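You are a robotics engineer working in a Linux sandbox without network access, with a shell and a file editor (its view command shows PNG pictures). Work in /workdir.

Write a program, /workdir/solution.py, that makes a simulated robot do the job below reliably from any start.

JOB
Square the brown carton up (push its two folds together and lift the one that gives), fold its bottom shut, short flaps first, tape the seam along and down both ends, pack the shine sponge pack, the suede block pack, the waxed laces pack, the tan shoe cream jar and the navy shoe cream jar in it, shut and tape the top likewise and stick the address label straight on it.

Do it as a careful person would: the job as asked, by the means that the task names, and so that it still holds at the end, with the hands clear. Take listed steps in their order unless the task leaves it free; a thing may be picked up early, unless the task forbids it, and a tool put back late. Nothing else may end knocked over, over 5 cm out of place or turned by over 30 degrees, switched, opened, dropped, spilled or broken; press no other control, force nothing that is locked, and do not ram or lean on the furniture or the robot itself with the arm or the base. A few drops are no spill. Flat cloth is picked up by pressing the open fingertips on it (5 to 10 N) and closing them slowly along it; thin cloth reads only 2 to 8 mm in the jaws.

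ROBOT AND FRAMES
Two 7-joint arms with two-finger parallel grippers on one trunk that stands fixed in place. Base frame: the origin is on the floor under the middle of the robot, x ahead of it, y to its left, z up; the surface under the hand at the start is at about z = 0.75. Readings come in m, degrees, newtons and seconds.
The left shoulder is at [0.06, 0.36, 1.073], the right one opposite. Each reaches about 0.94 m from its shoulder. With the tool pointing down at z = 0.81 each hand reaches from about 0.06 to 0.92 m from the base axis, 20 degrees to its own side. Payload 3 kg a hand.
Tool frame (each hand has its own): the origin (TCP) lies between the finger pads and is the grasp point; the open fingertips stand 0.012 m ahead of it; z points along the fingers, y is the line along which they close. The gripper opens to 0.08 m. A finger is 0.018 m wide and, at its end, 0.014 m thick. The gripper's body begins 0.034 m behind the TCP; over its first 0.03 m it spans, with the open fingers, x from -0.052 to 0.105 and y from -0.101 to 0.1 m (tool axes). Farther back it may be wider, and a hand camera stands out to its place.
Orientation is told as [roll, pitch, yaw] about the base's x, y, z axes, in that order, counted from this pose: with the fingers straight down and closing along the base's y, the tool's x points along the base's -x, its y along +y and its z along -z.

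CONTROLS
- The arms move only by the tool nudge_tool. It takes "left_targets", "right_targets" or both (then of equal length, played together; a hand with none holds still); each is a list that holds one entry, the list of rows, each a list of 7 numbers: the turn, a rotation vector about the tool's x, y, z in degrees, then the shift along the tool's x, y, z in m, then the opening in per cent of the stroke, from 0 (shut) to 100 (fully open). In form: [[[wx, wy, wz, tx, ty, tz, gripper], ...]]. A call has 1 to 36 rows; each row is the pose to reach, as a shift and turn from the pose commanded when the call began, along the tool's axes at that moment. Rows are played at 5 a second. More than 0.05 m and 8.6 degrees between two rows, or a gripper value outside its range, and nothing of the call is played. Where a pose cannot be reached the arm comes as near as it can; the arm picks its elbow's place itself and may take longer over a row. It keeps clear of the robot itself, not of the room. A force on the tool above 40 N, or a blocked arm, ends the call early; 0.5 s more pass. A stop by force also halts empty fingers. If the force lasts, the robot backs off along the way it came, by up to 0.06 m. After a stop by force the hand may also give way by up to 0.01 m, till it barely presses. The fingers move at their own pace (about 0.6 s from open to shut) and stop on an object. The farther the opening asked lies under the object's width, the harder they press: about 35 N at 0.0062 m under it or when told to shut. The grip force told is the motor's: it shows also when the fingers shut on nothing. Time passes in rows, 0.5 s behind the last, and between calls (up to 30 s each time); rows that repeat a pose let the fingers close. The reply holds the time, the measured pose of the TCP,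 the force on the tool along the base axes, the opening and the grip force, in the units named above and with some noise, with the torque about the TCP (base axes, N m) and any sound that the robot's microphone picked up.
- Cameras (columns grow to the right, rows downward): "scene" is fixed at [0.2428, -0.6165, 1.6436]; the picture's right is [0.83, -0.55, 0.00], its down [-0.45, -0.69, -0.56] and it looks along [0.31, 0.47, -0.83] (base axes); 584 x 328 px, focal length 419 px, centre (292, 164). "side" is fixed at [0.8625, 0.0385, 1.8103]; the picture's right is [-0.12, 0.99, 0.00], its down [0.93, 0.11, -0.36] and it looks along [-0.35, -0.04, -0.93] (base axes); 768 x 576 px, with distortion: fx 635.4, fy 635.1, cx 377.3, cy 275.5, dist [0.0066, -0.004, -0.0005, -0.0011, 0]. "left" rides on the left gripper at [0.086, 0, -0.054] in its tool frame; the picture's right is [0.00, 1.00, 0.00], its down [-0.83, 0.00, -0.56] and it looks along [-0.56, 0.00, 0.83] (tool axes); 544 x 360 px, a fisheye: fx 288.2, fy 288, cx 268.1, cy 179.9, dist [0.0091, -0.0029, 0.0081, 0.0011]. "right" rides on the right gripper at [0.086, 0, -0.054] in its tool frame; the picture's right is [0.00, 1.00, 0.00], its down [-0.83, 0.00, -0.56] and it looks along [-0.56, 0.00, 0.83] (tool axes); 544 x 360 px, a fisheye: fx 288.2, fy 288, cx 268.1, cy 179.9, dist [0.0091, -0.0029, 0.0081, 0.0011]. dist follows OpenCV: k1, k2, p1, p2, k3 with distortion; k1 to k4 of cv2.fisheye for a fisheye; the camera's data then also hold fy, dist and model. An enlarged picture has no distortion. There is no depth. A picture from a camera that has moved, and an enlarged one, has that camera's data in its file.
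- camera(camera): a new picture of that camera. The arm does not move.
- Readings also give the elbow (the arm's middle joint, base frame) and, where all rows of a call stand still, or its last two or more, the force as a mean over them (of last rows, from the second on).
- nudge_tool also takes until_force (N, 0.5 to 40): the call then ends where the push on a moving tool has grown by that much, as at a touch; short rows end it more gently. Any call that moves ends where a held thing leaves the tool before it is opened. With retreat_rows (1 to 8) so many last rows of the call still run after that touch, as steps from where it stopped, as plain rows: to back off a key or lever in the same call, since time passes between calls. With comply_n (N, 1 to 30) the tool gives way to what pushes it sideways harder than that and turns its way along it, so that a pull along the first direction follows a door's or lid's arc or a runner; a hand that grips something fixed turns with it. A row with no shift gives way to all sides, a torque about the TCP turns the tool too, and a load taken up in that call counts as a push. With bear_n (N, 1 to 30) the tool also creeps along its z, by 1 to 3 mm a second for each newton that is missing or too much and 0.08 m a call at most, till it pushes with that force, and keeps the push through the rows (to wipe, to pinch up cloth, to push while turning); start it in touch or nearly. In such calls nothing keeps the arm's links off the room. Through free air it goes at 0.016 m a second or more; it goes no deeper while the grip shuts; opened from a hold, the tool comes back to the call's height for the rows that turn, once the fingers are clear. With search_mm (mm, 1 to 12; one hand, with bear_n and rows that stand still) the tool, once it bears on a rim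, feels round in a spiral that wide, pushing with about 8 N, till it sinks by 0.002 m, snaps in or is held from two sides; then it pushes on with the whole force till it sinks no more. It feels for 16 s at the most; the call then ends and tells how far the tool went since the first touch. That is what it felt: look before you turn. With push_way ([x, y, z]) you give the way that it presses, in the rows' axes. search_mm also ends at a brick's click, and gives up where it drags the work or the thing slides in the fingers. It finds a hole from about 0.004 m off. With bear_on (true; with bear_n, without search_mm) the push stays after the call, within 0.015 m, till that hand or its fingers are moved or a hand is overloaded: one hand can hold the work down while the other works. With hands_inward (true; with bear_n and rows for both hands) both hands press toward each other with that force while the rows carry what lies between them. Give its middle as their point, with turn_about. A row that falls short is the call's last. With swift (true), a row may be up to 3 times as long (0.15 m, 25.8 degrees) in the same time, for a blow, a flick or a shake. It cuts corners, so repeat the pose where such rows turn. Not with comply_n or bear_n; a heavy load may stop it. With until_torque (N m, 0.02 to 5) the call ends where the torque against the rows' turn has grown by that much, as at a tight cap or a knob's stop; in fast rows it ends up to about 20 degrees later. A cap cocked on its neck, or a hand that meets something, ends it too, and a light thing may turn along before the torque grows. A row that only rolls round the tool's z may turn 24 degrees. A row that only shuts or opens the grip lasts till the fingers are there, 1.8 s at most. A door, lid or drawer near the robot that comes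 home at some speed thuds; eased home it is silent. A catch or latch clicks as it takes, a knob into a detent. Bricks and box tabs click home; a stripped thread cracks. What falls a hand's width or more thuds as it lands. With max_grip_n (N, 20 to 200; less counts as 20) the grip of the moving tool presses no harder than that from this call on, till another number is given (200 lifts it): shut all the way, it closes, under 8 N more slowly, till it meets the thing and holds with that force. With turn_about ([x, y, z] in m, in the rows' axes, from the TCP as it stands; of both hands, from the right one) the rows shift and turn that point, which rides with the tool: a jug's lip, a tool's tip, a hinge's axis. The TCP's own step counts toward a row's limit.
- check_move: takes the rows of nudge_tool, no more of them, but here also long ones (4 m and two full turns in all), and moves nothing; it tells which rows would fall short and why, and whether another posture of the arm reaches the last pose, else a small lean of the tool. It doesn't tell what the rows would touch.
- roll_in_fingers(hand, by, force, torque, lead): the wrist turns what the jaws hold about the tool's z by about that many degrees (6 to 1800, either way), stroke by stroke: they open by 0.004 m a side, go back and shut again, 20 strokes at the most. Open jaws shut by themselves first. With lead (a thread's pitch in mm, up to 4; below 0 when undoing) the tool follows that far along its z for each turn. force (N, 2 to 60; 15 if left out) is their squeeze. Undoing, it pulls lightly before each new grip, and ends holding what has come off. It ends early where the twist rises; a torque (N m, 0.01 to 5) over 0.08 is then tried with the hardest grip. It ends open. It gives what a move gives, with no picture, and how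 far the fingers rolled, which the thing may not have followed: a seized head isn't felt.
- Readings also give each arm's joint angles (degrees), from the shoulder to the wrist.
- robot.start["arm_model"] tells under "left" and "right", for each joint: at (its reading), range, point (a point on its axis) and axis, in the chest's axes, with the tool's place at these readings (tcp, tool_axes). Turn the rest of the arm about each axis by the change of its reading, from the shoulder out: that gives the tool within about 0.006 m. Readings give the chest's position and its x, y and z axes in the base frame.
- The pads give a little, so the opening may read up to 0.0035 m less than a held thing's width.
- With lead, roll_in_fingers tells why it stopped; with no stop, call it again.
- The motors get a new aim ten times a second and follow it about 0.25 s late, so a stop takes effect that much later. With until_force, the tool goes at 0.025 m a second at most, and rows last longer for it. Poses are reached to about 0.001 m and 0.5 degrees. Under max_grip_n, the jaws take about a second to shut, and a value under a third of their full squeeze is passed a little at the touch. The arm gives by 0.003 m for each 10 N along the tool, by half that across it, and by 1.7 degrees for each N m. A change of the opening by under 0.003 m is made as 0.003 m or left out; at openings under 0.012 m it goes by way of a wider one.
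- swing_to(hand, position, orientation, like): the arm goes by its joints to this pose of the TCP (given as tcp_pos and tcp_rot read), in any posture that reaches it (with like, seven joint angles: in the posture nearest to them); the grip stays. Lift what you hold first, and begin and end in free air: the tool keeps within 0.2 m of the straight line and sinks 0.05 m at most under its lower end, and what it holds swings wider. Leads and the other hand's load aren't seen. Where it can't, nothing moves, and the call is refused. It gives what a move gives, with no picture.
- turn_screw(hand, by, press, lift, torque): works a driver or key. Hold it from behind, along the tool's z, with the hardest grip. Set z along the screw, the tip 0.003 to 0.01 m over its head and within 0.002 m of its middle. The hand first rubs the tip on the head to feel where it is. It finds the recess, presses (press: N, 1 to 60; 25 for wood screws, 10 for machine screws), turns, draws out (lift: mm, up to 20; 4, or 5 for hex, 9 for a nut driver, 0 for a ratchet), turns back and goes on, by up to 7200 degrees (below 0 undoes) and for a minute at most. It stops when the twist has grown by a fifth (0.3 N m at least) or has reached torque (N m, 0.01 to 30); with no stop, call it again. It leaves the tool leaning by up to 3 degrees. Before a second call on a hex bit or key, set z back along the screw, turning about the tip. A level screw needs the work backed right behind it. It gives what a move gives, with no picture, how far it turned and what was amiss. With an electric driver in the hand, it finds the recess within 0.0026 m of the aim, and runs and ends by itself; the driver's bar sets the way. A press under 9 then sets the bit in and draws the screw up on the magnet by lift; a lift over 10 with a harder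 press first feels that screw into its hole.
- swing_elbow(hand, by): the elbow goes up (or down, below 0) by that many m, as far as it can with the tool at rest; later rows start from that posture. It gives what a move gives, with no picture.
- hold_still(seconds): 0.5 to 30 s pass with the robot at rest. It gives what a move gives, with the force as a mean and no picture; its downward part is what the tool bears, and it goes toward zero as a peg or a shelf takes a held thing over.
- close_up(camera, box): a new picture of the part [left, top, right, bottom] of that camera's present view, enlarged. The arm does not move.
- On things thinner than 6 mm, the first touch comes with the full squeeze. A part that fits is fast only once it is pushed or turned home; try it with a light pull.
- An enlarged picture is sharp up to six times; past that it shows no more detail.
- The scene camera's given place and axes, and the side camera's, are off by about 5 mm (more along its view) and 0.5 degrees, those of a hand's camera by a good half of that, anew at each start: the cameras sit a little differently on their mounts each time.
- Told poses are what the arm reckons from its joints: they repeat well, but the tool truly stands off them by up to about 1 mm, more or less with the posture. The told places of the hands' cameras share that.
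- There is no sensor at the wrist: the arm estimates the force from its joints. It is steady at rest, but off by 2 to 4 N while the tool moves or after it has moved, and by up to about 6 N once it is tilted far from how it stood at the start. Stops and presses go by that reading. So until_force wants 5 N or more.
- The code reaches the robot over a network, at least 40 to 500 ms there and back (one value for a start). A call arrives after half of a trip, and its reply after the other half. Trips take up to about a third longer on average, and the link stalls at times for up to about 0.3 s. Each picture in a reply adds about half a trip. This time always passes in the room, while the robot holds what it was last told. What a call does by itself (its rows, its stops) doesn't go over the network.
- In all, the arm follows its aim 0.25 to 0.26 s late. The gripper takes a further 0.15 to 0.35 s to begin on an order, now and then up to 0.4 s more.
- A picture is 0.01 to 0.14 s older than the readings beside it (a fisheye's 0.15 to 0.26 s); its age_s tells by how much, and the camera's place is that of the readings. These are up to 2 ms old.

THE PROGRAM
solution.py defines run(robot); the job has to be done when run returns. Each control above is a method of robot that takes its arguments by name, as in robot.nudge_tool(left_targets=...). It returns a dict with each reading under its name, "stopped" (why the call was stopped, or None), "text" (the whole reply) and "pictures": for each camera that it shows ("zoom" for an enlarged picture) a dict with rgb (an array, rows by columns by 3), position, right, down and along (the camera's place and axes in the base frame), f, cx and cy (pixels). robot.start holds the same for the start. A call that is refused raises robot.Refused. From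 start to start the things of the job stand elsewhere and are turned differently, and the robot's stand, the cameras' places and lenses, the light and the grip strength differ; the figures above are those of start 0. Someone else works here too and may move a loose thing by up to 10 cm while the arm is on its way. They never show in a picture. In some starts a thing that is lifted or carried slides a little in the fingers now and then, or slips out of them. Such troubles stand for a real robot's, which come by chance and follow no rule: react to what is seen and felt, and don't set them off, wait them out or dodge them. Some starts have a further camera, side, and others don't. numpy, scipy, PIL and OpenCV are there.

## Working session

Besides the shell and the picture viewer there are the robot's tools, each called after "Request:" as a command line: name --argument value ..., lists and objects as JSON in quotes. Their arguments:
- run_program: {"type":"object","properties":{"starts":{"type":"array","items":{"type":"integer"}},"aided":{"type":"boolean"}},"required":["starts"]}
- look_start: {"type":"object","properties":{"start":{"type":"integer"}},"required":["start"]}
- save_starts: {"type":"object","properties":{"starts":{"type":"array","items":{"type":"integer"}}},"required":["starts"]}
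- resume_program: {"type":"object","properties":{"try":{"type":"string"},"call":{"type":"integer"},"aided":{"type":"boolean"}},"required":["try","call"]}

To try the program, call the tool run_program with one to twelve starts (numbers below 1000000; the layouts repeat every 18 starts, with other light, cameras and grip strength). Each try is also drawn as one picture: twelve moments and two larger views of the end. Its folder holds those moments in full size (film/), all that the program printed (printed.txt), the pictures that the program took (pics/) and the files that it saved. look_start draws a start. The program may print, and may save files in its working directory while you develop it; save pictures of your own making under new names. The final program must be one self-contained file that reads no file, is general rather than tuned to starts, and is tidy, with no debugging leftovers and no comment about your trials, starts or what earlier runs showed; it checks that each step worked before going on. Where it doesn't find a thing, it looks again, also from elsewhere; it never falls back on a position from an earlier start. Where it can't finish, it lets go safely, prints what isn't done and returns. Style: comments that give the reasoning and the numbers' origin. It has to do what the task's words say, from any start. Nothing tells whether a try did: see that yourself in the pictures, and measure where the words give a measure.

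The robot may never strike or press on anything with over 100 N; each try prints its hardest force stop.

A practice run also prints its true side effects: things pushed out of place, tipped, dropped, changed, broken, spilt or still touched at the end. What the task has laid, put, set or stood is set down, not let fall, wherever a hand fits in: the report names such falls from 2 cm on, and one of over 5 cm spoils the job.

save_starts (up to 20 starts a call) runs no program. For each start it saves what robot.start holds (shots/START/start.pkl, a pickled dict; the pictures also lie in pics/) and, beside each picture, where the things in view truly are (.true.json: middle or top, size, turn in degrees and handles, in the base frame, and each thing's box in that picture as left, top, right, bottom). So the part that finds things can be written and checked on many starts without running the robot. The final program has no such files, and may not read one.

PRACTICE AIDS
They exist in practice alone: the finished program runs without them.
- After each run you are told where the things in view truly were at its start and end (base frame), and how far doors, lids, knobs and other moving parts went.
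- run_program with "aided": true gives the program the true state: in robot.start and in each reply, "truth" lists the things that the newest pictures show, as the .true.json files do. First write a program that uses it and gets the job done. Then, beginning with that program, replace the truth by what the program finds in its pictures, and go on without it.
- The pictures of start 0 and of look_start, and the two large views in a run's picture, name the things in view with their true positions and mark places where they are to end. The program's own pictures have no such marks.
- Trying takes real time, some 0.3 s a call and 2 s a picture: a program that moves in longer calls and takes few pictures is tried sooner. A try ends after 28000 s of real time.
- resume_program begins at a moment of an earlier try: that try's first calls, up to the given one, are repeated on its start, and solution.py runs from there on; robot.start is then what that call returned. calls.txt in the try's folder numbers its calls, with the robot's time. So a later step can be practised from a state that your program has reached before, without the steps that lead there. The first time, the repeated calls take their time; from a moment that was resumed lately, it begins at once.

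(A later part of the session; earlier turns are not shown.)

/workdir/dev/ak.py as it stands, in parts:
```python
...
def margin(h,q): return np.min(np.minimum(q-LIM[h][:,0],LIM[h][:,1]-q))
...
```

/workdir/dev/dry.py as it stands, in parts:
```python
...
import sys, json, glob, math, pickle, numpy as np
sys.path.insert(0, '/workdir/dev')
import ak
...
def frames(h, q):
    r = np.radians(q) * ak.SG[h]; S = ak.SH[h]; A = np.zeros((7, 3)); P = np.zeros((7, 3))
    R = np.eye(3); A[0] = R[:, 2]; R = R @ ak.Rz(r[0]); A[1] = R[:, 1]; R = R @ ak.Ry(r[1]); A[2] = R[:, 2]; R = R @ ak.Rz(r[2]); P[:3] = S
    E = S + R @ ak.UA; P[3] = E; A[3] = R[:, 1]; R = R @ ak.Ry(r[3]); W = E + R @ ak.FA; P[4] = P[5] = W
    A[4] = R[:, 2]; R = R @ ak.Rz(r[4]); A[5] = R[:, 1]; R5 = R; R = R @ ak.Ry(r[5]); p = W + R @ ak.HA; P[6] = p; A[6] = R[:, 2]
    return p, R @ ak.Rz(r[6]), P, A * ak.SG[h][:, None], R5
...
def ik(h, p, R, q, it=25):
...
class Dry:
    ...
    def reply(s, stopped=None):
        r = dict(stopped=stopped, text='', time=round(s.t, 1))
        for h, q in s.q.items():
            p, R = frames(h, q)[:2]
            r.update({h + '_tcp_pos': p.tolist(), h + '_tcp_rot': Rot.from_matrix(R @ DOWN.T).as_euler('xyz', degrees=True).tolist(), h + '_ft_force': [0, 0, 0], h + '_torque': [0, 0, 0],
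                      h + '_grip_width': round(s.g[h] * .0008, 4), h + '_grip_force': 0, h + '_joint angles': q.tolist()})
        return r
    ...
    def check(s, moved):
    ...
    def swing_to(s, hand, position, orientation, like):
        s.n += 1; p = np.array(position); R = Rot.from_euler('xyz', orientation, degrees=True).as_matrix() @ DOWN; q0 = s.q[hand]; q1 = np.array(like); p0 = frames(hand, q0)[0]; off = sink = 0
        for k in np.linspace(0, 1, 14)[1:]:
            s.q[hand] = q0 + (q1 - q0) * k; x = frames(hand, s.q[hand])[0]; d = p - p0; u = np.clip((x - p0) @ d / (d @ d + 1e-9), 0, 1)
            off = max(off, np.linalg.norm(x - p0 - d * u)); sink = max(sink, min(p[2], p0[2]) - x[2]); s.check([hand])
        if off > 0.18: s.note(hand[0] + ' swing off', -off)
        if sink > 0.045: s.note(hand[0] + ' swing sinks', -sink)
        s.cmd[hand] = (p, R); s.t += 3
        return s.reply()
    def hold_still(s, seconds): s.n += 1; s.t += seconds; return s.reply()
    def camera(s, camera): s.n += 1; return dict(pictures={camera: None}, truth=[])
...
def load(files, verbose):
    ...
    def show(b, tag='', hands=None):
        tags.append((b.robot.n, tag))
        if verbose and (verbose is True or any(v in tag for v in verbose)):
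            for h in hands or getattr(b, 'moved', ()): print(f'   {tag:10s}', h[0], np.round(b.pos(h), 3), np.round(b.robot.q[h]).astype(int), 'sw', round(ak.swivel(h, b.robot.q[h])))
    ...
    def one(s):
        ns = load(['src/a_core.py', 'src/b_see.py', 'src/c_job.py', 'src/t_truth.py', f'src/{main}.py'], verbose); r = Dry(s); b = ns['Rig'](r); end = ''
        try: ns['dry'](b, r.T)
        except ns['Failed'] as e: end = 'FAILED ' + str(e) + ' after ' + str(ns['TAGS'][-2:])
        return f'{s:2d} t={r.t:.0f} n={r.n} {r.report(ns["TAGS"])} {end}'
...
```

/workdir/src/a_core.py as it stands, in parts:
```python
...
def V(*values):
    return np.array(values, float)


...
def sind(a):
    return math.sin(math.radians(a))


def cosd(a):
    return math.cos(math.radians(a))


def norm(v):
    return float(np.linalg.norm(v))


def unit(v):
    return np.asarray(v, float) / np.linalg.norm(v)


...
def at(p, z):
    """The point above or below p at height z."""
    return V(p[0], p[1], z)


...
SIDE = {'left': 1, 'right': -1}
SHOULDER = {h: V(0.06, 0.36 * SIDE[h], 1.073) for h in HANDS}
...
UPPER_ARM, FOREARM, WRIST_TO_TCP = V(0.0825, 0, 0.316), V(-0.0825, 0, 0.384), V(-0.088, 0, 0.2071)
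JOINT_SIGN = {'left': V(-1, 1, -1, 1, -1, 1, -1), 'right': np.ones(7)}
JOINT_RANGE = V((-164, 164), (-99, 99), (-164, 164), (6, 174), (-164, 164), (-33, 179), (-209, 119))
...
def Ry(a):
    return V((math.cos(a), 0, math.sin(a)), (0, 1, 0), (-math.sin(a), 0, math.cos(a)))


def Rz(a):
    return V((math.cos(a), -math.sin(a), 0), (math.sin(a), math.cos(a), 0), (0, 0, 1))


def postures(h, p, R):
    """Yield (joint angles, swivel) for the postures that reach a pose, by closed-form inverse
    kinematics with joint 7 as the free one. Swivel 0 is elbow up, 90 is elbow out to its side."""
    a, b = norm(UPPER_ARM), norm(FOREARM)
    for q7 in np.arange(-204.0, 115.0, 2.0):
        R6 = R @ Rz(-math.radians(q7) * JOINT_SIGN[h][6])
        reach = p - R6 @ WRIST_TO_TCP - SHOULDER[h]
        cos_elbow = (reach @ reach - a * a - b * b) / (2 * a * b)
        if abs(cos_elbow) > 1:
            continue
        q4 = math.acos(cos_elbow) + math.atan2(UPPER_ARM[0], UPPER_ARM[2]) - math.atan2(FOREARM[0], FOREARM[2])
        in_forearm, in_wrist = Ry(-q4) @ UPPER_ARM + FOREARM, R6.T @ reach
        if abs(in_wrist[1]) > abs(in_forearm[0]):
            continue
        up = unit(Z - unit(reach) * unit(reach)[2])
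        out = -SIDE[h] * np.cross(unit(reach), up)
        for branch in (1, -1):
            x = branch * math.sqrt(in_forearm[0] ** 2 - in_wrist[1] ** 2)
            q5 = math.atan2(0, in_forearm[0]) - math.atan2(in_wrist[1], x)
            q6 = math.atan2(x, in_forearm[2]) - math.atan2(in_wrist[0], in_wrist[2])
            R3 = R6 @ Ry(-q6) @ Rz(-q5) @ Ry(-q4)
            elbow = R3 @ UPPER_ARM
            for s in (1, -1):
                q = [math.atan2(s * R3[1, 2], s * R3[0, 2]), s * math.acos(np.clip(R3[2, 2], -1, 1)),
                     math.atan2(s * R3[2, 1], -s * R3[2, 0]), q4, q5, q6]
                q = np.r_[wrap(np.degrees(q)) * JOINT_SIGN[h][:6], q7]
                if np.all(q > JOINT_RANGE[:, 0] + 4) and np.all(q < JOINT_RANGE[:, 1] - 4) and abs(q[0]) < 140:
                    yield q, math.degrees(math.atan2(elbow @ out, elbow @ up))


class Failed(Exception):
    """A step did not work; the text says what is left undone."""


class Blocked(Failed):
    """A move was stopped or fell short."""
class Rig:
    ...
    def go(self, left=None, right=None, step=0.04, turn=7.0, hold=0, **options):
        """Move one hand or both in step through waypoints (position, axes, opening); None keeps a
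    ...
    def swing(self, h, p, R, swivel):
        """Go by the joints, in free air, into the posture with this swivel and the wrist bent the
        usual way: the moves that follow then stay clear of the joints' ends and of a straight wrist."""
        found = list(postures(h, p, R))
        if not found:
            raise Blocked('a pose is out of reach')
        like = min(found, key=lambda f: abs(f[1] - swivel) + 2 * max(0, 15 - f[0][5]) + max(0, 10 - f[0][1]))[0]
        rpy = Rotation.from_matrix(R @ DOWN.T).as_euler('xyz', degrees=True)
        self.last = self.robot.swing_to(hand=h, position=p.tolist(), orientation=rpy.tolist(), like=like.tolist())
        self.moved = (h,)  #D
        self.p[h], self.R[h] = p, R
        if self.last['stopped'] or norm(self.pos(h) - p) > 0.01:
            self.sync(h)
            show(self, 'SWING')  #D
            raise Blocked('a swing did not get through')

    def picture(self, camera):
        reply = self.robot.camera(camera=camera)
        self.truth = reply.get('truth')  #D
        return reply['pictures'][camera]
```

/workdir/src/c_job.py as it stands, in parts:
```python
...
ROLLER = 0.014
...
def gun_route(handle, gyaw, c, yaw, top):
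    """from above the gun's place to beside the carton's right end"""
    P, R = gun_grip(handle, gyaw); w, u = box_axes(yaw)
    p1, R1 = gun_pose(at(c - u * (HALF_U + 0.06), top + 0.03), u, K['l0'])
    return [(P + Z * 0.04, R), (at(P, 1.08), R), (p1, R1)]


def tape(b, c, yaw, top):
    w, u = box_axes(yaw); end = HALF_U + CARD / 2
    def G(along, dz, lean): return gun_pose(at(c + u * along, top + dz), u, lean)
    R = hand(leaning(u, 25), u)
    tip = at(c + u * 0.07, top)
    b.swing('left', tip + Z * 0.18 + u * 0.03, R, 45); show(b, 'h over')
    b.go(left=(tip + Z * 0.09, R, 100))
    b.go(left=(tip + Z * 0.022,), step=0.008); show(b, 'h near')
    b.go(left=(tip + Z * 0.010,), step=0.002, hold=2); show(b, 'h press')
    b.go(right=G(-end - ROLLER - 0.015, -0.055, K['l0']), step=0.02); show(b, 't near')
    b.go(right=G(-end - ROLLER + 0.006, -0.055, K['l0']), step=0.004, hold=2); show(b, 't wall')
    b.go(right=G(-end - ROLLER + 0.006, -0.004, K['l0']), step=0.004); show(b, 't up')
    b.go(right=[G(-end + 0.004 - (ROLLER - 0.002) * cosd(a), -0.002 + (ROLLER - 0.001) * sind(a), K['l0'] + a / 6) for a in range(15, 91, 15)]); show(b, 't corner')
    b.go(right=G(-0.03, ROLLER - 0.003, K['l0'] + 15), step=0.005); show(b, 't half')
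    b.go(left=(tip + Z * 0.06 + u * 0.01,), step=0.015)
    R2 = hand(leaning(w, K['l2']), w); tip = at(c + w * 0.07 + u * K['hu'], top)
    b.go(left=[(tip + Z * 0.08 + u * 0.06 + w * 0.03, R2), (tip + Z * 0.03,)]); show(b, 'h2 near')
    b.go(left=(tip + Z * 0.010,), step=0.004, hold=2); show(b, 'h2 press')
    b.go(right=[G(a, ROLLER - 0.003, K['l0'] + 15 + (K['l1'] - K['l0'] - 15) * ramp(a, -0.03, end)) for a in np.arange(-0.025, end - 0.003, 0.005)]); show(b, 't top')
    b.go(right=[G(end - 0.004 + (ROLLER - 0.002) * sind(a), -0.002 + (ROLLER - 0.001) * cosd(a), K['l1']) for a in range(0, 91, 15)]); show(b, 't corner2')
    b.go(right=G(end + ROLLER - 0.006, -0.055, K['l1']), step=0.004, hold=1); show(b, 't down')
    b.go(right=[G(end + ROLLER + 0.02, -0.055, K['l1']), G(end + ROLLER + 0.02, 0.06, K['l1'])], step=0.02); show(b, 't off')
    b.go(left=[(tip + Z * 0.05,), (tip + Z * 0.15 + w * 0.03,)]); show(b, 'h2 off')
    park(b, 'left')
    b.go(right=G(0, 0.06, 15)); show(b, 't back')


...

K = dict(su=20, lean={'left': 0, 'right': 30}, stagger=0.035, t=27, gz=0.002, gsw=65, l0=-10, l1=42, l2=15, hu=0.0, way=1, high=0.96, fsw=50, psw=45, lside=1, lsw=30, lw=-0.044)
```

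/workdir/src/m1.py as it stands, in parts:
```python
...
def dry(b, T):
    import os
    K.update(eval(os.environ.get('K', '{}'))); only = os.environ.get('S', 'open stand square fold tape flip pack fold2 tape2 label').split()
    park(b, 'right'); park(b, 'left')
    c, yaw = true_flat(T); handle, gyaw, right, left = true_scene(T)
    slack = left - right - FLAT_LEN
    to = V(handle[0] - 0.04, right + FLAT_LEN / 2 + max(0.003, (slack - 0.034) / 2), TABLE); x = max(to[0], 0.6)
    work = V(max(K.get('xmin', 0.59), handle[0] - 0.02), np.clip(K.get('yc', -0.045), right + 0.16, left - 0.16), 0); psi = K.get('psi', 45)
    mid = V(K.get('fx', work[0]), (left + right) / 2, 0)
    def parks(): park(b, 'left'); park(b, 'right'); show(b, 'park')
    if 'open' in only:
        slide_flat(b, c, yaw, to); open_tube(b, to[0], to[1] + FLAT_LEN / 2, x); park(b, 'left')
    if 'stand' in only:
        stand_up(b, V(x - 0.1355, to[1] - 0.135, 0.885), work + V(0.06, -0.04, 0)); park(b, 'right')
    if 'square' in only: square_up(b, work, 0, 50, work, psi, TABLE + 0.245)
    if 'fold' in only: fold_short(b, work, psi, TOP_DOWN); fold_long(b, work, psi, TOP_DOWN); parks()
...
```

```bash
cd /workdir; cat > dev/sweep.py <<'E'
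"""usage: sweep.py main 'stages' layouts 'dict of lists' [top]"""
import sys, os, itertools, collections
sys.path.insert(0, '/workdir/dev')
import dry, numpy as np
from multiprocessing import Pool
main = sys.argv[1]; os.environ['S'] = sys.argv[2]; layouts = list(range(18)) if sys.argv[3] == 'all' else [int(v) for v in sys.argv[3].split(',')]
G = eval(sys.argv[4]); top = int(sys.argv[5]) if len(sys.argv) > 5 else 6
def one(a):
    k, s = a; os.environ['K'] = repr(k)
    ns = dry.load(['src/a_core.py', 'src/b_see.py', 'src/c_job.py', 'src/t_truth.py', f'src/{main}.py'], False); r = dry.Dry(s); b = ns['Rig'](r); out = {}
    try: ns['dry'](b, r.T)
    except ns['Failed'] as e: out['FAIL ' + str(e)[:14] + ' after ' + [t for n, t in ns['TAGS'] if t != 'BLOCKED'][-1] if ns['TAGS'] else 'FAIL'] = -1
    for n, key, v in r.notes:
        tag = next((t for m, t in ns['TAGS'] if m >= n), '?')
        if 'swing sinks' in key and tag == 'near': continue
        out[tag + ':' + key] = min(out.get(tag + ':' + key, 9e9), v)
    return out
combos = [dict(zip(G, v)) for v in itertools.product(*G.values())]
with Pool(2) as p: R = p.map(one, [(k, s) for k in combos for s in layouts], chunksize=1)
rows = []
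for i, k in enumerate(combos):
    agg = collections.defaultdict(list); score = 0
    for s, o in zip(layouts, R[i * len(layouts):]):
        for key, v in o.items():
            agg[key].append((s, v)); score += 30 if 'FAIL' in key else 8 if 'SHORT' in key else 4 if 'fast' in key or (('hits' in key or 'arms' in key) and v < 0) else 1
    rows.append((score, k, agg))
rows.sort(key=lambda r: r[0])
for score, k, agg in rows[:top]:
    print(score, {n: v for n, v in k.items() if len(G[n]) > 1}, '|', '; '.join(f"{key} {min(v for s, v in L):.3g} {[s for s, v in L] if len(L) < 5 else 'x%d' % len(L)}".replace(', ', ',') for key, L in agg.items())[:int(os.environ.get('W', 400))])
E
time W=260 python3 dev/sweep.py m1 'tape tape2' 5,4,14,16,1,11 "dict(t=[15,27],gsw=[20,45,65,85],psi=[30,45,60],l1=[38])" 8
```

```text
45 {'t': 27, 'gsw': 85, 'psi': 60} | gs over:r swing sinks -0.151 x6; gs over:l swing sinks -0.157 x6; route:r limit j2 0.5 x6; t near:r limit j2 0.5 x6; t wall:r limit j2 0.5 x6; t up:r limit j2 0.805 x6; gp near:r limit j2 0.5 [5,4,1]; g shut:r limit j2 1.47 [16,1]; g lift:r limit j2 1.94 [16,1
95 {'t': 27, 'gsw': 85, 'psi': 45} | gs over:r swing sinks -0.151 x6; gs over:l swing sinks -0.157 x6; route:r limit j2 0.5 x5; t near:r limit j2 0.5 x6; t wall:r limit j2 0.577 x6; t up:r limit j2 1.31 x6; gp near:r limit j2 0.5 x5; FAIL a move did not after t off -1 [16]; g shut:r limit j2 1.47
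203 {'t': 27, 'gsw': 85, 'psi': 30} | gs over:r swing sinks -0.151 x6; gs over:l swing sinks -0.157 x6; t near:r limit j2 0.5 x6; t wall:r limit j2 0.5 x6; t up:r limit j2 0.779 x6; t top:arms -0.026 x5; t corner2:arms -0.0248 x5; t off:arms -0.0513 x5; h2 off:arms -0.0417 [5,4,1,11]; gp near:r li
223 {'t': 27, 'gsw': 65, 'psi': 45} | gs over:r swing sinks -0.151 x6; gs over:l swing sinks -0.157 x6; route:r limit j2 0.5 [5,11]; t near:r limit j2 0.5 [5,11]; t wall:r limit j2 0.604 [5,11]; t up:r limit j2 1.31 [5,11]; gp near:r limit j2 0.5 [5,11]; t top:r limit j6 0.5 [4,14,16,1]; t corner2
249 {'t': 15, 'gsw': 45, 'psi': 60} | FAIL a move did not after h2 press -1 x6; gs over:r swing sinks -0.151 x6; gs over:l swing sinks -0.157 x6; BLOCKED:r limit j6 0.5 x6; BLOCKED:r limit j3 0.5 [5,4,1]; BLOCKED:r SHORT -0.0544 x6
249 {'t': 15, 'gsw': 65, 'psi': 60} | FAIL a move did not after h2 press -1 x6; gs over:r swing sinks -0.151 x6; gs over:l swing sinks -0.157 x6; BLOCKED:r limit j6 0.5 x6; BLOCKED:r limit j3 0.5 [5,4,1]; BLOCKED:r SHORT -0.0544 x6
257 {'t': 15, 'gsw': 85, 'psi': 60} | FAIL a move did not after h2 press -1 x6; gs over:r swing sinks -0.151 x6; gs over:l swing sinks -0.157 x6; BLOCKED:r limit j6 0.5 x6; BLOCKED:r limit j3 0.5 [5,4,1]; BLOCKED:r SHORT -0.0882 x6; g shut:r limit j2 0.5 [11]; g lift:r limit j2 1.03 [11]; route:r 
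257 {'t': 27, 'gsw': 65, 'psi': 60} | gs over:r swing sinks -0.151 x6; gs over:l swing sinks -0.157 x6; route:r limit j2 0.5 [5,11]; t near:r limit j2 0.5 [5,11]; t wall:r limit j2 0.547 [5,11]; t up:r limit j2 1.01 [5,11]; gp near:r limit j2 2.13 [5]; FAIL a move did not after t corner2 -1 [4,14,
real	0m38.856s
user	1m16.653s
sys	0m0.238s
```

```bash
cd /workdir; sed -i "s/if 'swing sinks' in key and tag == 'near': continue/if 'swing sinks' in key and n <= 2: continue/" dev/sweep.py; S='tape' K="dict(t=27,gsw=85,psi=60,l1=38)" python3 dev/dry.py m1 14 'g ,t ,route,gp' | cut -c1-150; S='tape' K="dict(t=27,gsw=65,psi=45,l1=38)" python3 dev/dry.py m1 14 'g ,t ,route,gp' | cut -c1-150
```

```text
   g over     r [ 0.709 -0.339  0.991] [ -70   84   97  117 -102   75 -130] sw 87
   g shut     r [ 0.709 -0.339  0.791] [ -69   93   77  114 -121   62 -125] sw 87
   g lift     r [ 0.709 -0.339  0.831] [ -69   91   81  116 -117   65 -126] sw 87
   route      r [ 0.859 -0.168  1.151] [-35  93 109  71 -63  53 -28] sw 106
   t near     r [ 0.834 -0.153  1.066] [-41  98 101  83 -67  44 -26] sw 104
   t wall     r [ 0.816 -0.143  1.066] [-43  98 100  88 -68  42 -23] sw 103
   t up       r [ 0.816 -0.143  1.117] [-42  95 103  86 -67  45 -21] sw 103
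   t corner   r [ 0.763 -0.112  1.142] [-48  89 100  99 -79  37 -15] sw 95
   t half     r [ 0.685 -0.067  1.142] [-52  85  98 112 -89  33   1] sw 89
   t top      r [0.464 0.06  1.121] [ -49   70  103  139 -135   49   41] sw 72
   t corner2  r [0.451 0.068 1.106] [ -47   69  102  141 -138   51   43] sw 71
   t down     r [0.451 0.068 1.053] [ -46   71   95  142 -147   51   48] sw 72
   t off      r [0.429 0.081 1.168] [ -46   68  110  139 -128   54   39] sw 70
   t back     r [ 0.63  -0.035  1.191] [ -52   81  104  119 -100   37   10] sw 87
   gp near    r [ 0.709 -0.339  0.831] [ -69   91   81  116 -117   65 -126] sw 87
   gp down    r [ 0.709 -0.339  0.792] [ -69   94   77  114 -121   62 -125] sw 87
   gp off     r [ 0.709 -0.339  0.991] [ -70   84   97  117 -102   75 -130] sw 87
14 t=105 n=38 gs over: r swing sinks -0.125; gs over: l swing sinks -0.156; t near: r limit j2 0.500; t wall: r limit j2 0.529; t up: r limit j2 0.884
   g over     r [ 0.709 -0.339  0.991] [ -69   50   80  117  -78   46 -130] sw 50
   g shut     r [ 0.709 -0.339  0.791] [ -56   64   57  111 -104   36 -115] sw 51
   g lift     r [ 0.709 -0.339  0.831] [ -58   60   61  113  -99   37 -117] sw 50
   route      r [ 0.82  -0.219  1.151] [-52  55  78  98 -15  17 -34] sw 55
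   t near     r [ 0.8   -0.198  1.066] [-51  59  73 106 -17   6 -36] sw 55
   t wall     r [ 0.785 -0.183  1.066] [-51  57  73 109 -17   4 -35] sw 54
   t up       r [ 0.785 -0.183  1.117] [-53  53  77 108 -15   8 -32] sw 52
   t corner   r [ 0.741 -0.14   1.142] [-51  38  74 117 -18  -4 -30] sw 37
   t half     r [ 0.678 -0.076  1.142] [-48  27  75 126 -13 -12 -23] sw 26
   t top      r [0.498 0.104 1.121] [ 98  15 -40 129  51 -32 -64] sw -10
   t corner2  r [0.487 0.114 1.106] [104  19 -45 129  50 -32 -60] sw -13
   t down     r [0.487 0.114 1.053] [112  32 -59 135  28 -32 -28] sw -27
   t off      r [0.469 0.133 1.168] [137  32 -84 130  41 -15 -41] sw -33
   t back     r [ 0.633 -0.031  1.191] [126 -12 -91 129  11 -13 -40] sw 13
   gp near    r [ 0.709 -0.339  0.831] [ 132  -49 -132  113  -90   26 -116] sw 35
   gp down    r [ 0.709 -0.339  0.792] [ 134  -53 -135  110  -96   25 -112] sw 35
   gp off     r [ 0.709 -0.339  0.991] [ 117  -35 -112  118  -63   33 -135] sw 32
14 t=107 n=39 gs over: r swing sinks -0.125; gs over: l swing sinks -0.156; t top: r limit j6 0.500; t corner2: r limit j6 0.500; t down: r limit j6 0
```

```bash
cd /workdir; python3 - <<'E'
s=open('src/a_core.py').read()
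old=s[s.index("def postures"):s.index("class Failed")]
new='''def postures(h, p, R, swivel):
    """The joint angles that reach a pose with the elbow at this swivel (0 is elbow up, 90 is out
    to its side). For each angle of joint 7 the wrist and the elbow follow in closed form; the
    angles sought are those at which the axes of joints 5 and 6 come out square to each other."""
    a, b = norm(UPPER_ARM), norm(FOREARM)
    bend = [math.atan2(v[0], v[2]) for v in (UPPER_ARM, FOREARM)]

    def links(q7):
        R6 = R @ Rz(-q7)
        reach = p - R6 @ WRIST_TO_TCP - SHOULDER[h]
        far = norm(reach)
        if not 0.15 < far < a + b - 0.002:
            return None
        along = reach / far
        up = unit(Z - along * along[2])
        out = up * cosd(swivel) - SIDE[h] * np.cross(along, up) * sind(swivel)
        rise = math.acos((a * a + far * far - b * b) / (2 * a * far))
        upper, axis = along * math.cos(rise) + out * math.sin(rise), np.cross(out, along)
        R3 = np.column_stack([np.cross(axis, upper), axis, upper]) @ Ry(-bend[0])
        q4 = math.acos((far * far - a * a - b * b) / (2 * a * b)) + bend[0] - bend[1]
        return R3, q4, (R3 @ Ry(q4)).T @ R6

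    grid = np.radians(np.arange(-210.0, 211.0, 4.0))
    skew = [found and found[2][2, 1] for found in map(links, grid)]
    for i in range(len(grid) - 1):
        if skew[i] is None or skew[i + 1] is None or skew[i] * skew[i + 1] > 0:
            continue
        q7 = grid[i] + (grid[i + 1] - grid[i]) * skew[i] / (skew[i] - skew[i + 1])
        R3, q4, W = links(q7)
        for s in (1, -1):
            q = [math.atan2(s * R3[1, 2], s * R3[0, 2]), s * math.acos(np.clip(R3[2, 2], -1, 1)),
                 math.atan2(s * R3[2, 1], -s * R3[2, 0]), q4, math.atan2(-W[0, 1], W[1, 1]),
                 math.atan2(-W[2, 0], W[2, 2]), q7]
            q = np.degrees(q) * JOINT_SIGN[h]
            if np.all(q > JOINT_RANGE[:, 0] + 4) and np.all(q < JOINT_RANGE[:, 1] - 4) and abs(q[0]) < 140:
                yield q


'''
s=s.replace(old,new)
old=s[s.index("        found = list(postures"):s.index("        rpy = ")]
new='''        found = [(abs(off) + 2 * max(0, 15 - q[5]) + max(0, 10 - q[1]), q)
                 for off in (0, -8, 8, -16, 16, -30, 30, -45) for q in postures(h, p, R, swivel + off)]
        if not found:
            raise Blocked('a pose is out of reach')
        like = min(found, key=lambda f: f[0])[1]
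'''
s=s.replace(old,new)
open('src/a_core.py','w').write(s)
s=open('src/m1.py').read()
s=s.replace("work = V(max(K.get('xmin', 0.59), handle[0] - 0.02), np.clip(K.get('yc'","near = min(handle[0] - 0.09, T['order board']['centre'][0] - 0.1125)\n    work = V(max(K.get('xmin', 0.59), near + 0.075), np.clip(K.get('yc'")
open('src/m1.py','w').write(s)
E
S='tape' K="dict(t=27,gsw=72,psi=45,l1=38)" python3 dev/dry.py m1 14 'g ,t ,route,gp' | cut -c1-150; time W=260 python3 dev/sweep.py m1 'tape tape2' 5,4,14,16,1,11 "dict(t=[27],gsw=[65,72,80],psi=[40,48,56],l1=[38])" 5
```

```text
   g over     r [ 0.709 -0.339  0.991] [ -71   70   90  116  -93   63 -129] sw 72
   g shut     r [ 0.709 -0.339  0.791] [ -65   81   70  112 -114   52 -120] sw 72
   g lift     r [ 0.709 -0.339  0.831] [ -66   78   74  114 -110   54 -122] sw 72
   route      r [ 0.825 -0.219  1.151] [-53  75  90  92 -55  28 -11] sw 79
   t near     r [ 0.805 -0.198  1.066] [-53  77  82 100 -62  18  -7] sw 75
   t wall     r [ 0.79  -0.183  1.066] [-53  75  81 102 -63  15  -3] sw 72
   t up       r [ 0.79  -0.183  1.117] [-54  72  85 101 -61  19  -3] sw 73
   t corner   r [ 0.746 -0.14   1.142] [-54  55  79 108 -74   9  11] sw 55
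   t half     r [ 0.683 -0.076  1.143] [-49  37  72 112 -90  -2  43] sw 36
   t top      r [0.502 0.104 1.121] [ -40   19   91  125 -123   34   76] sw 20
   t corner2  r [0.492 0.114 1.106] [ -35   19   88  125 -124   36   78] sw 20
   t down     r [0.492 0.114 1.053] [ -26   25   79  127 -132   43   82] sw 25
   t off      r [0.474 0.133 1.168] [ -45   17  101  123 -112   35   68] sw 18
   t back     r [ 0.638 -0.031  1.191] [ -56   36   89  115 -101   12   49] sw 39
   gp near    r [ 0.709 -0.339  0.831] [ -66   79   74  114 -110   54 -122] sw 73
   gp down    r [ 0.709 -0.339  0.792] [ -65   81   71  112 -114   52 -121] sw 73
   gp off     r [ 0.709 -0.339  0.991] [ -71   70   90  116  -93   63 -129] sw 72
14 t=107 n=39 gs over: r swing sinks -0.122; gs over: l swing sinks -0.153 
12 {'gsw': 80, 'psi': 48} | route:r limit j2 0.59 [5,11]; t near:r limit j2 0.5 [5,14,11]; t wall:r limit j2 0.655 [5,14,11]; t up:r limit j2 1.69 [5,11]; gp near:r limit j2 0.5 [5,11]
39 {'gsw': 80, 'psi': 40} | route:r limit j2 0.5 [5,11]; t near:r limit j2 0.5 [5,11]; t wall:r limit j2 0.5 [5,11]; t up:r limit j2 0.759 [5,11]; gp near:r limit j2 0.5 [5,11]; t off:arms -0.00874 [14,16]; h2 off:arms -0.0414 [14,16]; t back:arms -0.00336 [14,16]; t top:arms 0.0162 [16]
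95 {'gsw': 72, 'psi': 40} | gp near:r limit j6 0.5 [4,1]; gp near:r limit j5 0.5 [4,1]; gp near:r fast -66 [4,1]; gp near:r limit j3 0.5 [4]; gp near:r limit j1 0.5 [4]; gp near:r SHORT -0.102 [4,1]; gp down:r limit j1 0.5 [4]; gp down:r SHORT -0.0201 [4]; gp off:r limit j1 0.5 [4]; gp o
115 {'gsw': 80, 'psi': 56} | route:r limit j2 0.5 [5,11]; t near:r limit j2 0.5 [5,14,16,11]; t wall:r limit j2 0.606 [5,14,16,11]; t up:r limit j2 1.58 [5,14,16,11]; gp near:r limit j2 1.1 [5,11]; t top:r limit j6 0.5 [4,1]; t corner2:r limit j6 0.5 [4,1]; t corner2:r SHORT -0.00355 [4,1
195 {'gsw': 72, 'psi': 48} | t top:r limit j6 0.5 [4,16,1]; t down:r limit j6 0.5 [4,16,1]; t off:r limit j6 0.5 [4,16,1]; gp near:r limit j6 0.5 [4,16,1]; gp near:r limit j5 0.5 [4,16,1]; gp near:r fast -46.8 [4,16,1]; gp near:r limit j1 0.5 [4]; gp near:r SHORT -0.139 [4,16,1]; gp down:
real	0m35.928s
user	1m11.211s
sys	0m0.100s
```

```bash
cd /workdir; python3 - <<'E'
s=open('src/a_core.py').read()
s=s.replace('''    def picture(self, camera):''','''    def elbow(self, h, swivel):
        """Bring the elbow back to this swivel with the tool at rest; the arm's own choice drifts."""
        now = V(*self.last[h + '_joint angles'])
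        found = list(postures(h, self.p[h], self.R[h], swivel))
        if found:
            q = min(found, key=lambda q: norm(q - now))
            by = elbow_height(h, q) - elbow_height(h, now)
            if abs(by) > 0.015:
                self.last = self.robot.swing_elbow(hand=h, by=by)
                self.moved = (h,)  #D

    def picture(self, camera):''')
s=s.replace('''class Failed(Exception)''','''def elbow_height(h, q):
    q = np.radians(q) * JOINT_SIGN[h]
    return (Ry(q[1]) @ Rz(q[2]) @ UPPER_ARM)[2]


class Failed(Exception)''')
open('src/a_core.py','w').write(s)
s=open('dev/dry.py').read()
s=s.replace('''    def hold_still''','''    def swing_elbow(s, hand, by):
        s.n += 1; q = s.q[hand]; z1 = frames(hand, q)[2][3][2] + by; p, R = s.cmd[hand]
        for _ in range(200):
            pp, RR, P, A, _ = frames(hand, q); left = z1 - P[3][2]
            if abs(left) < 0.002: break
            N = np.linalg.svd(np.vstack([np.cross(A, pp - P).T, A.T]))[2][-1]; rate = np.cross(A[:3], P[3] - P[:3])[:, 2] @ N[:3]
            q2 = ik(hand, p, R, q + np.sign(rate * left) * N * 1.0)[0]
            if ak.margin(hand, q2) < 1 and ak.margin(hand, q2) < ak.margin(hand, q) + 1e-6: break
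            q = q2
        s.q[hand] = q; s.check([hand]); s.t += 2
        return s.reply()
    def hold_still''')
open('dev/dry.py','w').write(s)
s=open('src/c_job.py').read()
s=s.replace("    b.go(right=G(-end - ROLLER - 0.015, -0.055, K['l0']), step=0.02); show(b, 't near')","    b.elbow('right', K['e0'])\n    b.go(right=G(-end - ROLLER - 0.015, -0.055, K['l0']), step=0.02); show(b, 't near')")
s=s.replace("    b.go(right=G(-0.03, ROLLER - 0.003, K['l0'] + 15), step=0.005); show(b, 't half')","    b.elbow('right', K['e1'])\n    b.go(right=G(-0.03, ROLLER - 0.003, K['l0'] + 15), step=0.005); show(b, 't half')\n    b.elbow('right', K['e2'])")
s=s.replace("    b.go(right=G(0, 0.06, 15)); show(b, 't back')","    b.elbow('right', K['e2'])\n    b.go(right=G(-0.03, 0.06, 5)); show(b, 't back')\n    b.elbow('right', K['e1'])")
s=s.replace("K = dict(","K = dict(e0=75, e1=82, e2=85, ").replace("gsw=65","gsw=72").replace("l1=42","l1=38")
open('src/c_job.py','w').write(s)
E
S='tape' K="dict(psi=45)" python3 dev/dry.py m1 4 'g ,t ,route,gp' | cut -c1-150; time W=260 python3 dev/sweep.py m1 'tape tape2' 5,4,14,16,1,11 "dict(gsw=[65,72],e2=[75,85],psi=[44,50])" 8
```

```text
   g over     r [ 0.51  -0.307  0.991] [ -98   72  104  153  -92   64 -124] sw 72
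   g shut     r [ 0.51  -0.307  0.791] [ -86   75   70  148 -127   54 -111] sw 73
   g lift     r [ 0.51  -0.306  0.831] [ -89   73   76  150 -120   55 -113] sw 72
   route      r [ 0.764 -0.219  1.151] [-63  63  87 109 -43  16 -13] sw 64
   t near     r [ 0.743 -0.198  1.066] [-61  71  81 113 -66  11   1] sw 69
   t wall     r [ 0.728 -0.183  1.066] [-61  68  79 115 -68   8   6] sw 65
   t up       r [ 0.728 -0.183  1.117] [-63  67  86 115 -64  13   5] sw 67
   t corner   r [ 0.685 -0.14   1.143] [-62  44  80 119 -79   1  24] sw 44
   t half     r [ 0.621 -0.076  1.142] [ -61   76   99  126 -112   34   40] sw 79
   t top      r [0.441 0.104 1.121] [ -37   58  104  137 -130   68   57] sw 60
   t corner2  r [0.431 0.114 1.106] [ -34   57  102  137 -131   70   59] sw 58
   t down     r [0.431 0.114 1.053] [ -31   57   95  139 -137   70   65] sw 58
   t off      r [0.412 0.133 1.168] [ -32   56  109  133 -124   73   54] sw 59
   t back     r [ 0.621 -0.076  1.191] [ -53   98  113  126 -115   58   28] sw 106
   gp near    r [ 0.51  -0.307  0.831] [ -94   90   77  152 -125   69 -121] sw 90
   gp down    r [ 0.51  -0.306  0.792] [ -92   91   70  150 -131   66 -120] sw 90
   gp off     r [ 0.51  -0.307  0.991] [ -94   89  104  153  -99   79 -125] sw 89
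 4 t=116 n=43 gs over: r swing sinks -0.140; gs over: l swing sinks -0.133; t back: r limit j2 0.500 
68 {'gsw': 65, 'e2': 75, 'psi': 44} | t back:r limit j2 0.575 [5,4,1,11]; h2 off:arms -0.00578 [14,16]; h2 near:r limit j6 1.1 [14]; t top:r limit j6 0.5 [14]; t top:r SHORT -0.0108 [14]; t corner2:r limit j6 1.46 [14]; t down:r limit j6 0.5 [14]; t down:r SHORT -0.00799 [14]; t off:r limit j6 2.0
68 {'gsw': 72, 'e2': 75, 'psi': 44} | t back:r limit j2 0.573 [5,4,1,11]; h2 off:arms -0.00578 [14,16]; h2 near:r limit j6 1.17 [14]; t top:r limit j6 0.5 [14]; t top:r SHORT -0.0108 [14]; t corner2:r limit j6 1.46 [14]; t down:r limit j6 0.5 [14]; t down:r SHORT -0.00799 [14]; t off:r limit j6 2.
70 {'gsw': 65, 'e2': 85, 'psi': 44} | t back:r limit j2 0.5 x6; h2 off:arms -0.00578 [14,16]; h2 near:r limit j6 1.1 [14]; t top:r limit j6 0.5 [14]; t top:r SHORT -0.0108 [14]; t corner2:r limit j6 1.46 [14]; t down:r limit j6 0.5 [14]; t down:r SHORT -0.00799 [14]; t off:r limit j6 2.04 [14]; t 
70 {'gsw': 72, 'e2': 85, 'psi': 44} | t back:r limit j2 0.5 x6; h2 off:arms -0.00578 [14,16]; h2 near:r limit j6 1.17 [14]; t top:r limit j6 0.5 [14]; t top:r SHORT -0.0108 [14]; t corner2:r limit j6 1.46 [14]; t down:r limit j6 0.5 [14]; t down:r SHORT -0.00799 [14]; t off:r limit j6 2.04 [14]; t
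175 {'gsw': 65, 'e2': 75, 'psi': 50} | t back:r limit j2 1.38 [5,4,1,11]; t half:r limit j6 0.5 [5]; h2 near:r limit j6 0.5 [5,4,1]; t top:r limit j6 0.5 [5,4,1]; t top:r SHORT -0.026 [5,4,1]; t corner2:r limit j6 0.5 [5,4,1]; t down:r limit j6 0.5 [5,4,1]; t down:r SHORT -0.0281 [5,4,1]; t off:r l
175 {'gsw': 72, 'e2': 75, 'psi': 50} | t back:r limit j2 1.54 [5,4,1,11]; t half:r limit j6 0.5 [5]; h2 near:r limit j6 0.5 [5,4,1]; t top:r limit j6 0.5 [5,4,1]; t top:r SHORT -0.026 [5,4,1]; t corner2:r limit j6 0.5 [5,4,1]; t down:r limit j6 0.5 [5,4,1]; t down:r SHORT -0.0281 [5,4,1]; t off:r l
177 {'gsw': 65, 'e2': 85, 'psi': 50} | t back:r limit j2 0.5 x6; t half:r limit j6 0.5 [5]; h2 near:r limit j6 0.5 [5,4,1]; t top:r limit j6 0.5 [5,4,1]; t top:r SHORT -0.026 [5,4,1]; t corner2:r limit j6 0.5 [5,4,1]; t down:r limit j6 0.5 [5,4,1]; t down:r SHORT -0.0281 [5,4,1]; t off:r limit j6 0
177 {'gsw': 72, 'e2': 85, 'psi': 50} | t back:r limit j2 0.5 x6; t half:r limit j6 0.5 [5]; h2 near:r limit j6 0.5 [5,4,1]; t top:r limit j6 0.5 [5,4,1]; t top:r SHORT -0.026 [5,4,1]; t corner2:r limit j6 0.5 [5,4,1]; t down:r limit j6 0.5 [5,4,1]; t down:r SHORT -0.0281 [5,4,1]; t off:r limit j6 0
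real	0m37.128s
user	1m13.689s
sys	0m0.095s
```

```bash
cd /workdir; python3 - <<'E'
s=open('src/a_core.py').read()
old=s[s.index("    def elbow(self, h, swivel)"):s.index("    def picture(")]
s=s.replace(old,'''    def elbow(self, h, height):
        """Bring the elbow back to this height over the shoulder with the tool at rest."""
        by = SHOULDER[h][2] + height - self.last[h + '_elbow'][2]
        if abs(by) > 0.012:
            self.last = self.robot.swing_elbow(hand=h, by=by)
            self.moved = (h,)  #D

''')
s=s[:s.index("def elbow_height")]+s[s.index("class Failed"):]
open('src/a_core.py','w').write(s)
s=open('dev/dry.py').read()
s=s.replace("h + '_grip_force': 0,","h + '_grip_force': 0, h + '_elbow': frames(h, q)[2][3].tolist(),")
open('dev/dry.py','w').write(s)
s=open('src/c_job.py').read()
s=s.replace("e0=75, e1=82, e2=85","e0=0.04, e1=0.04, e2=0.04")
s=s.replace("return [(P + Z * 0.04, R), (at(P, 1.08), R), (p1, R1)]","return [(P + Z * 0.04, R), (at(P, 1.08), R), (p1, R1)]")
open('src/c_job.py','w').write(s)
E
S='tape' K="dict(psi=48,gsw=78)" python3 dev/dry.py m1 4 'g ,t ,route,gp' | cut -c1-150; time W=260 python3 dev/sweep.py m1 'tape tape2' 5,4,14,16,1,11 "dict(gsw=[78],e0=[0.03,0.06],e1=[0.03,0.06],psi=[45,52])" 8
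```

```text
   g over     r [ 0.51  -0.307  0.991] [ -97   78  104  153  -94   69 -124] sw 78
   g shut     r [ 0.51  -0.307  0.791] [ -88   81   70  149 -128   58 -114] sw 79
   g lift     r [ 0.51  -0.306  0.831] [ -91   79   76  151 -122   60 -116] sw 78
   route      r [ 0.773 -0.209  1.151] [-60  73  91 104 -54  25 -10] sw 76
   t near     r [ 0.751 -0.19   1.066] [-60  87  89 109 -78  25   1] sw 87
   t wall     r [ 0.735 -0.176  1.066] [-61  85  88 111 -81  23   5] sw 85
   t up       r [ 0.735 -0.176  1.117] [-61  83  93 111 -77  27   5] sw 86
   t corner   r [ 0.69  -0.135  1.142] [-62  72  93 117 -93  23  18] sw 75
   t half     r [ 0.623 -0.075  1.142] [ -60   82  100  126 -111   37   32] sw 86
   t top      r [0.433 0.096 1.121] [ -39   63  105  140 -133   68   53] sw 65
   t corner2  r [0.423 0.106 1.106] [ -36   62  104  140 -134   70   55] sw 64
   t down     r [0.423 0.106 1.053] [ -34   62   97  142 -140   70   61] sw 63
   t off      r [0.403 0.123 1.168] [ -34   61  111  136 -126   73   51] sw 64
   t back     r [ 0.623 -0.075  1.191] [ -53   98  112  125 -112   56   24] sw 106
   gp near    r [ 0.51  -0.307  0.831] [ -95   95   76  153 -127   73 -124] sw 95
   gp down    r [ 0.51  -0.306  0.792] [ -94   96   70  150 -133   70 -123] sw 95
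   gp off     r [ 0.51  -0.307  0.991] [ -93   95  104  153 -101   85 -126] sw 95
 4 t=116 n=43 gs over: r swing sinks -0.140; gs over: l swing sinks -0.133; t back: r limit j2 0.500; gp near: r limit j2 0.500; gp down: r limit j2 3
9 {'e0': 0.03, 'e1': 0.06, 'psi': 52} | t back:r limit j2 0.5 x6; gp near:r limit j2 1.07 [1]; gp down:r limit j2 0.5 [1]; gp off:r limit j2 0.5 [1]
9 {'e0': 0.06, 'e1': 0.06, 'psi': 52} | t back:r limit j2 0.5 x6; gp near:r limit j2 1.07 [1]; gp down:r limit j2 0.5 [1]; gp off:r limit j2 0.5 [1]
20 {'e0': 0.03, 'e1': 0.03, 'psi': 52} | t back:r limit j2 0.5 x6; gp near:r limit j2 0.5 x6; gp down:r limit j2 0.5 [4,14,16,1]; gp off:r limit j2 0.5 [4,14,16,1]
20 {'e0': 0.06, 'e1': 0.03, 'psi': 52} | t back:r limit j2 0.5 x6; gp near:r limit j2 0.5 x6; gp down:r limit j2 0.5 [4,14,16,1]; gp off:r limit j2 0.5 [4,14,16,1]
25 {'e0': 0.03, 'e1': 0.06, 'psi': 45} | t back:r limit j2 0.5 x6; gp near:r limit j2 1.1 [5,4,1]; h2 off:arms -0.0105 [16]; h2 off:l SHORT -0.00429 [16]; gp down:r limit j2 0.5 [16,1]; gp off:r limit j2 0.5 [16,1]
25 {'e0': 0.06, 'e1': 0.06, 'psi': 45} | t back:r limit j2 0.5 x6; gp near:r limit j2 1.1 [5,4,1]; h2 off:arms -0.0105 [16]; h2 off:l SHORT -0.00429 [16]; gp down:r limit j2 0.5 [16,1]; gp off:r limit j2 0.5 [16,1]
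30 {'e0': 0.03, 'e1': 0.03, 'psi': 45} | t back:r limit j2 0.5 x6; gp near:r limit j2 0.5 x6; gp down:r limit j2 0.5 [14,16,1]; gp off:r limit j2 0.5 [14,16,1]; h2 off:arms -0.0105 [16]; h2 off:l SHORT -0.00429 [16]
30 {'e0': 0.06, 'e1': 0.03, 'psi': 45} | t back:r limit j2 0.5 x6; gp near:r limit j2 0.5 x6; gp down:r limit j2 0.5 [14,16,1]; gp off:r limit j2 0.5 [14,16,1]; h2 off:arms -0.0105 [16]; h2 off:l SHORT -0.00429 [16]
real	0m35.325s
user	1m9.866s
sys	0m0.132s
```

```bash
cd /workdir; python3 - <<'E'
s=open('src/c_job.py').read()
s=s.replace("e0=0.04, e1=0.04, e2=0.04","e0=0.04, e1=0.06, e2=0.04, psi=50").replace("gsw=72","gsw=76")
s=s.replace("    b.elbow('right', K['e2'])\n    b.go(right=G(-0.03, 0.06, 5))","    b.go(right=G(-0.03, 0.06, 5))")
open('src/c_job.py','w').write(s)
E
export W=700; python3 dev/sweep.py m1 'tape tape2' all "dict()"; python3 dev/sweep.py m1 'open stand square' all "dict(su=[0,20,40])";  python3 dev/sweep.py m1 'fold fold2' all "dict()"; python3 dev/sweep.py m1 'flip' 5,4,14,16,1,11 "dict(way=[1,-1],fsw=[30,60])"
```

```text
61 {} | gp near:r limit j2 1.06 [1]; gp down:r limit j2 0.5 [1,7,13]; gp off:r limit j2 0.5 [1,7,13]; h2 near:r limit j6 1.27 [13]; t top:r limit j6 0.5 [13]; t top:r fast -30.7 [13]; t top:r SHORT -0.026 [13]; t corner2:r limit j6 0.5 [13]; t corner2:r SHORT -0.0144 [13]; t down:r limit j6 0.5 [13]; t down:r SHORT -0.0281 [13]; t off:r limit j6 0.5 [13]; t off:r SHORT -0.0173 [13]; t back:r limit j6 0.5 [13]; t back:r fast -31.6 [13]; t back:r SHORT -0.00511 [13]
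133 {'su': 20} | su front:r limit j4 0.5 x11; FAIL a move did not after su lift -1 [1]; su front:r limit j3 0.5 x6; su front:r fast -80.4 [1]; su front:r SHORT -0.0366 x6; su in:r limit j7 0.773 [1]; su shut:r limit j7 0.773 [1]; su lift:r limit j7 2.63 [1]; BLOCKED:r limit j5 0.5 [1]; BLOCKED:r limit j6 2.14 [1]; BLOCKED:r limit j3 0.5 [1]; BLOCKED:r SHORT -0.216 [1]; su in:r limit j3 2.33 x5; su front:r limit j5 0.5 [16]; su lift:r limit j5 0.5 [16]; su lift:r limit j3 0.5 [16]; su lift:r SHORT -0.00297 [16]; su turned:r limit j3 0.5 [16]; su down:r limit j3 0.802 [16]; su off:r limit j3 2.23 [16]; sq over:r swing off -0.182 [16]
135 {'su': 40} | su front:r limit j4 0.5 x13; FAIL a move did not after su lift -1 [1]; su front:r fast -80.4 [1]; su front:r limit j3 0.5 x6; su front:r SHORT -0.0366 x6; su in:r limit j7 0.773 [1]; su shut:r limit j7 0.773 [1]; su lift:r limit j7 2.63 [1]; BLOCKED:r limit j5 0.5 [1]; BLOCKED:r limit j6 2.14 [1]; BLOCKED:r limit j3 0.5 [1]; BLOCKED:r SHORT -0.216 [1]; su in:r limit j3 2.33 x5; su front:r limit j5 0.5 [16]; su lift:r limit j5 0.5 [16]; su lift:r limit j3 0.5 [16]; su lift:r SHORT -0.00298 [16]; su turned:r limit j3 0.5 [16]; su down:r limit j3 0.802 [16]; su off:r limit j3 2.23 [16]; sq over:r swing off -0.182 [16]
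592 {'su': 0} | su front:r limit j4 0.5 x10; su front:r limit j3 0.5 [0,1,8,15]; FAIL a move did not after su lift -1 [1]; su front:r fast -80.4 x8; su front:r SHORT -0.0555 x9; su in:r limit j7 0.773 [1]; su shut:r limit j7 0.773 [1]; su lift:r limit j7 2.63 [1]; BLOCKED:r limit j5 0.5 [1]; BLOCKED:r limit j6 0.5 [1,12,14,16]; BLOCKED:r limit j3 0.5 [1]; BLOCKED:r SHORT -0.216 x7; su swung:r swing sinks -0.252 x14; sq over:r swing sinks -0.166 x7; su swung:r hits table -0.0294 x5; su swung:r swing off -0.289 x5; su front:r limit j6 0.5 x5; su front:r limit j2 0.5 x6; su in:r limit j2 0.5 [3,9,10]; su in:r SHORT -0.0234 [3,9,10]; su shut:r limit j2 0.5 [3,9,10]; su shut:r SHORT -0.0234 [3,9,10]; su lift:r l
175 {} | fs beside:l limit j7 0.517 x15; fs beside:r hits leaflet -0.0015 [0,4,5]; fs level:l limit j7 0.5 x15; fs level:r hits leaflet -0.00231 [0,4,5]; fs under:l limit j7 0.5 x15; fs off:l limit j7 0.93 x15; fs under:r hits gun 0.000416 [2,11]; fs off:r hits gun 0.00459 [2,11]; FAIL a pose is out  after fs over -1 [12,14,16]
28 {'way': 1, 'fsw': 30} | f beside:r hits gun 0.00309 [5,4]; f clamp:r hits gun 0.00309 [5,4]; f down:r hits gun -0.000955 [5]; f off:r hits gun 0.00106 [5,4]; park:l swing sinks -0.0571 [5,14,16,11]; sp over:arms 0.00648 x6; sq yawed:l limit j7 1.54 [4,1]; sq off:l limit j7 1.54 [4,1]; park:r swing sinks -0.0588 [14,16,1,11]
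30 {'way': 1, 'fsw': 60} | f beside:r hits gun 0.00309 [5,4]; f clamp:r hits gun 0.00309 [5,4]; f level:r limit j2 2.01 [5,11]; f roll 90:r limit j2 2.91 [5,11]; f down:r hits gun -0.000954 [5]; f off:r hits gun 0.00106 [5,4]; sp over:arms 0.00648 x6; sq yawed:l limit j7 1.54 [4,1]; sq off:l limit j7 1.54 [4,1]; f level:l limit j2 0.5 [14,16,1]; f roll 90:l limit j2 1.04 [14,16,1]
302 {'way': -1, 'fsw': 30} | FAIL a move did not after f roll 90 -1 x6; f beside:r hits gun 0.00309 [5,4]; f clamp:r hits gun 0.00309 [5,4]; f roll 90:r limit j2 0.5 [5,4,11]; f roll 90:l limit j2 0.5 x6; BLOCKED:l limit j2 0.5 x6; BLOCKED:r limit j2 0.5 x6; BLOCKED:l SHORT -0.115 x6; BLOCKED:r SHORT -0.159 x6; BLOCKED:r limit j7 0.5 [16]
309 {'way': -1, 'fsw': 60} | FAIL a move did not after f roll 90 -1 x6; f beside:r hits gun 0.00309 [5,4]; f clamp:r hits gun 0.00309 [5,4]; f level:r limit j2 2.01 [5,11]; f roll 90:r limit j2 0.5 x6; f roll 90:l limit j2 0.5 x6; BLOCKED:l limit j2 0.5 x6; BLOCKED:r limit j2 0.5 x6; BLOCKED:l SHORT -0.115 x6; BLOCKED:r SHORT -0.159 x6; f level:l limit j2 0.5 [14,16,1]
```

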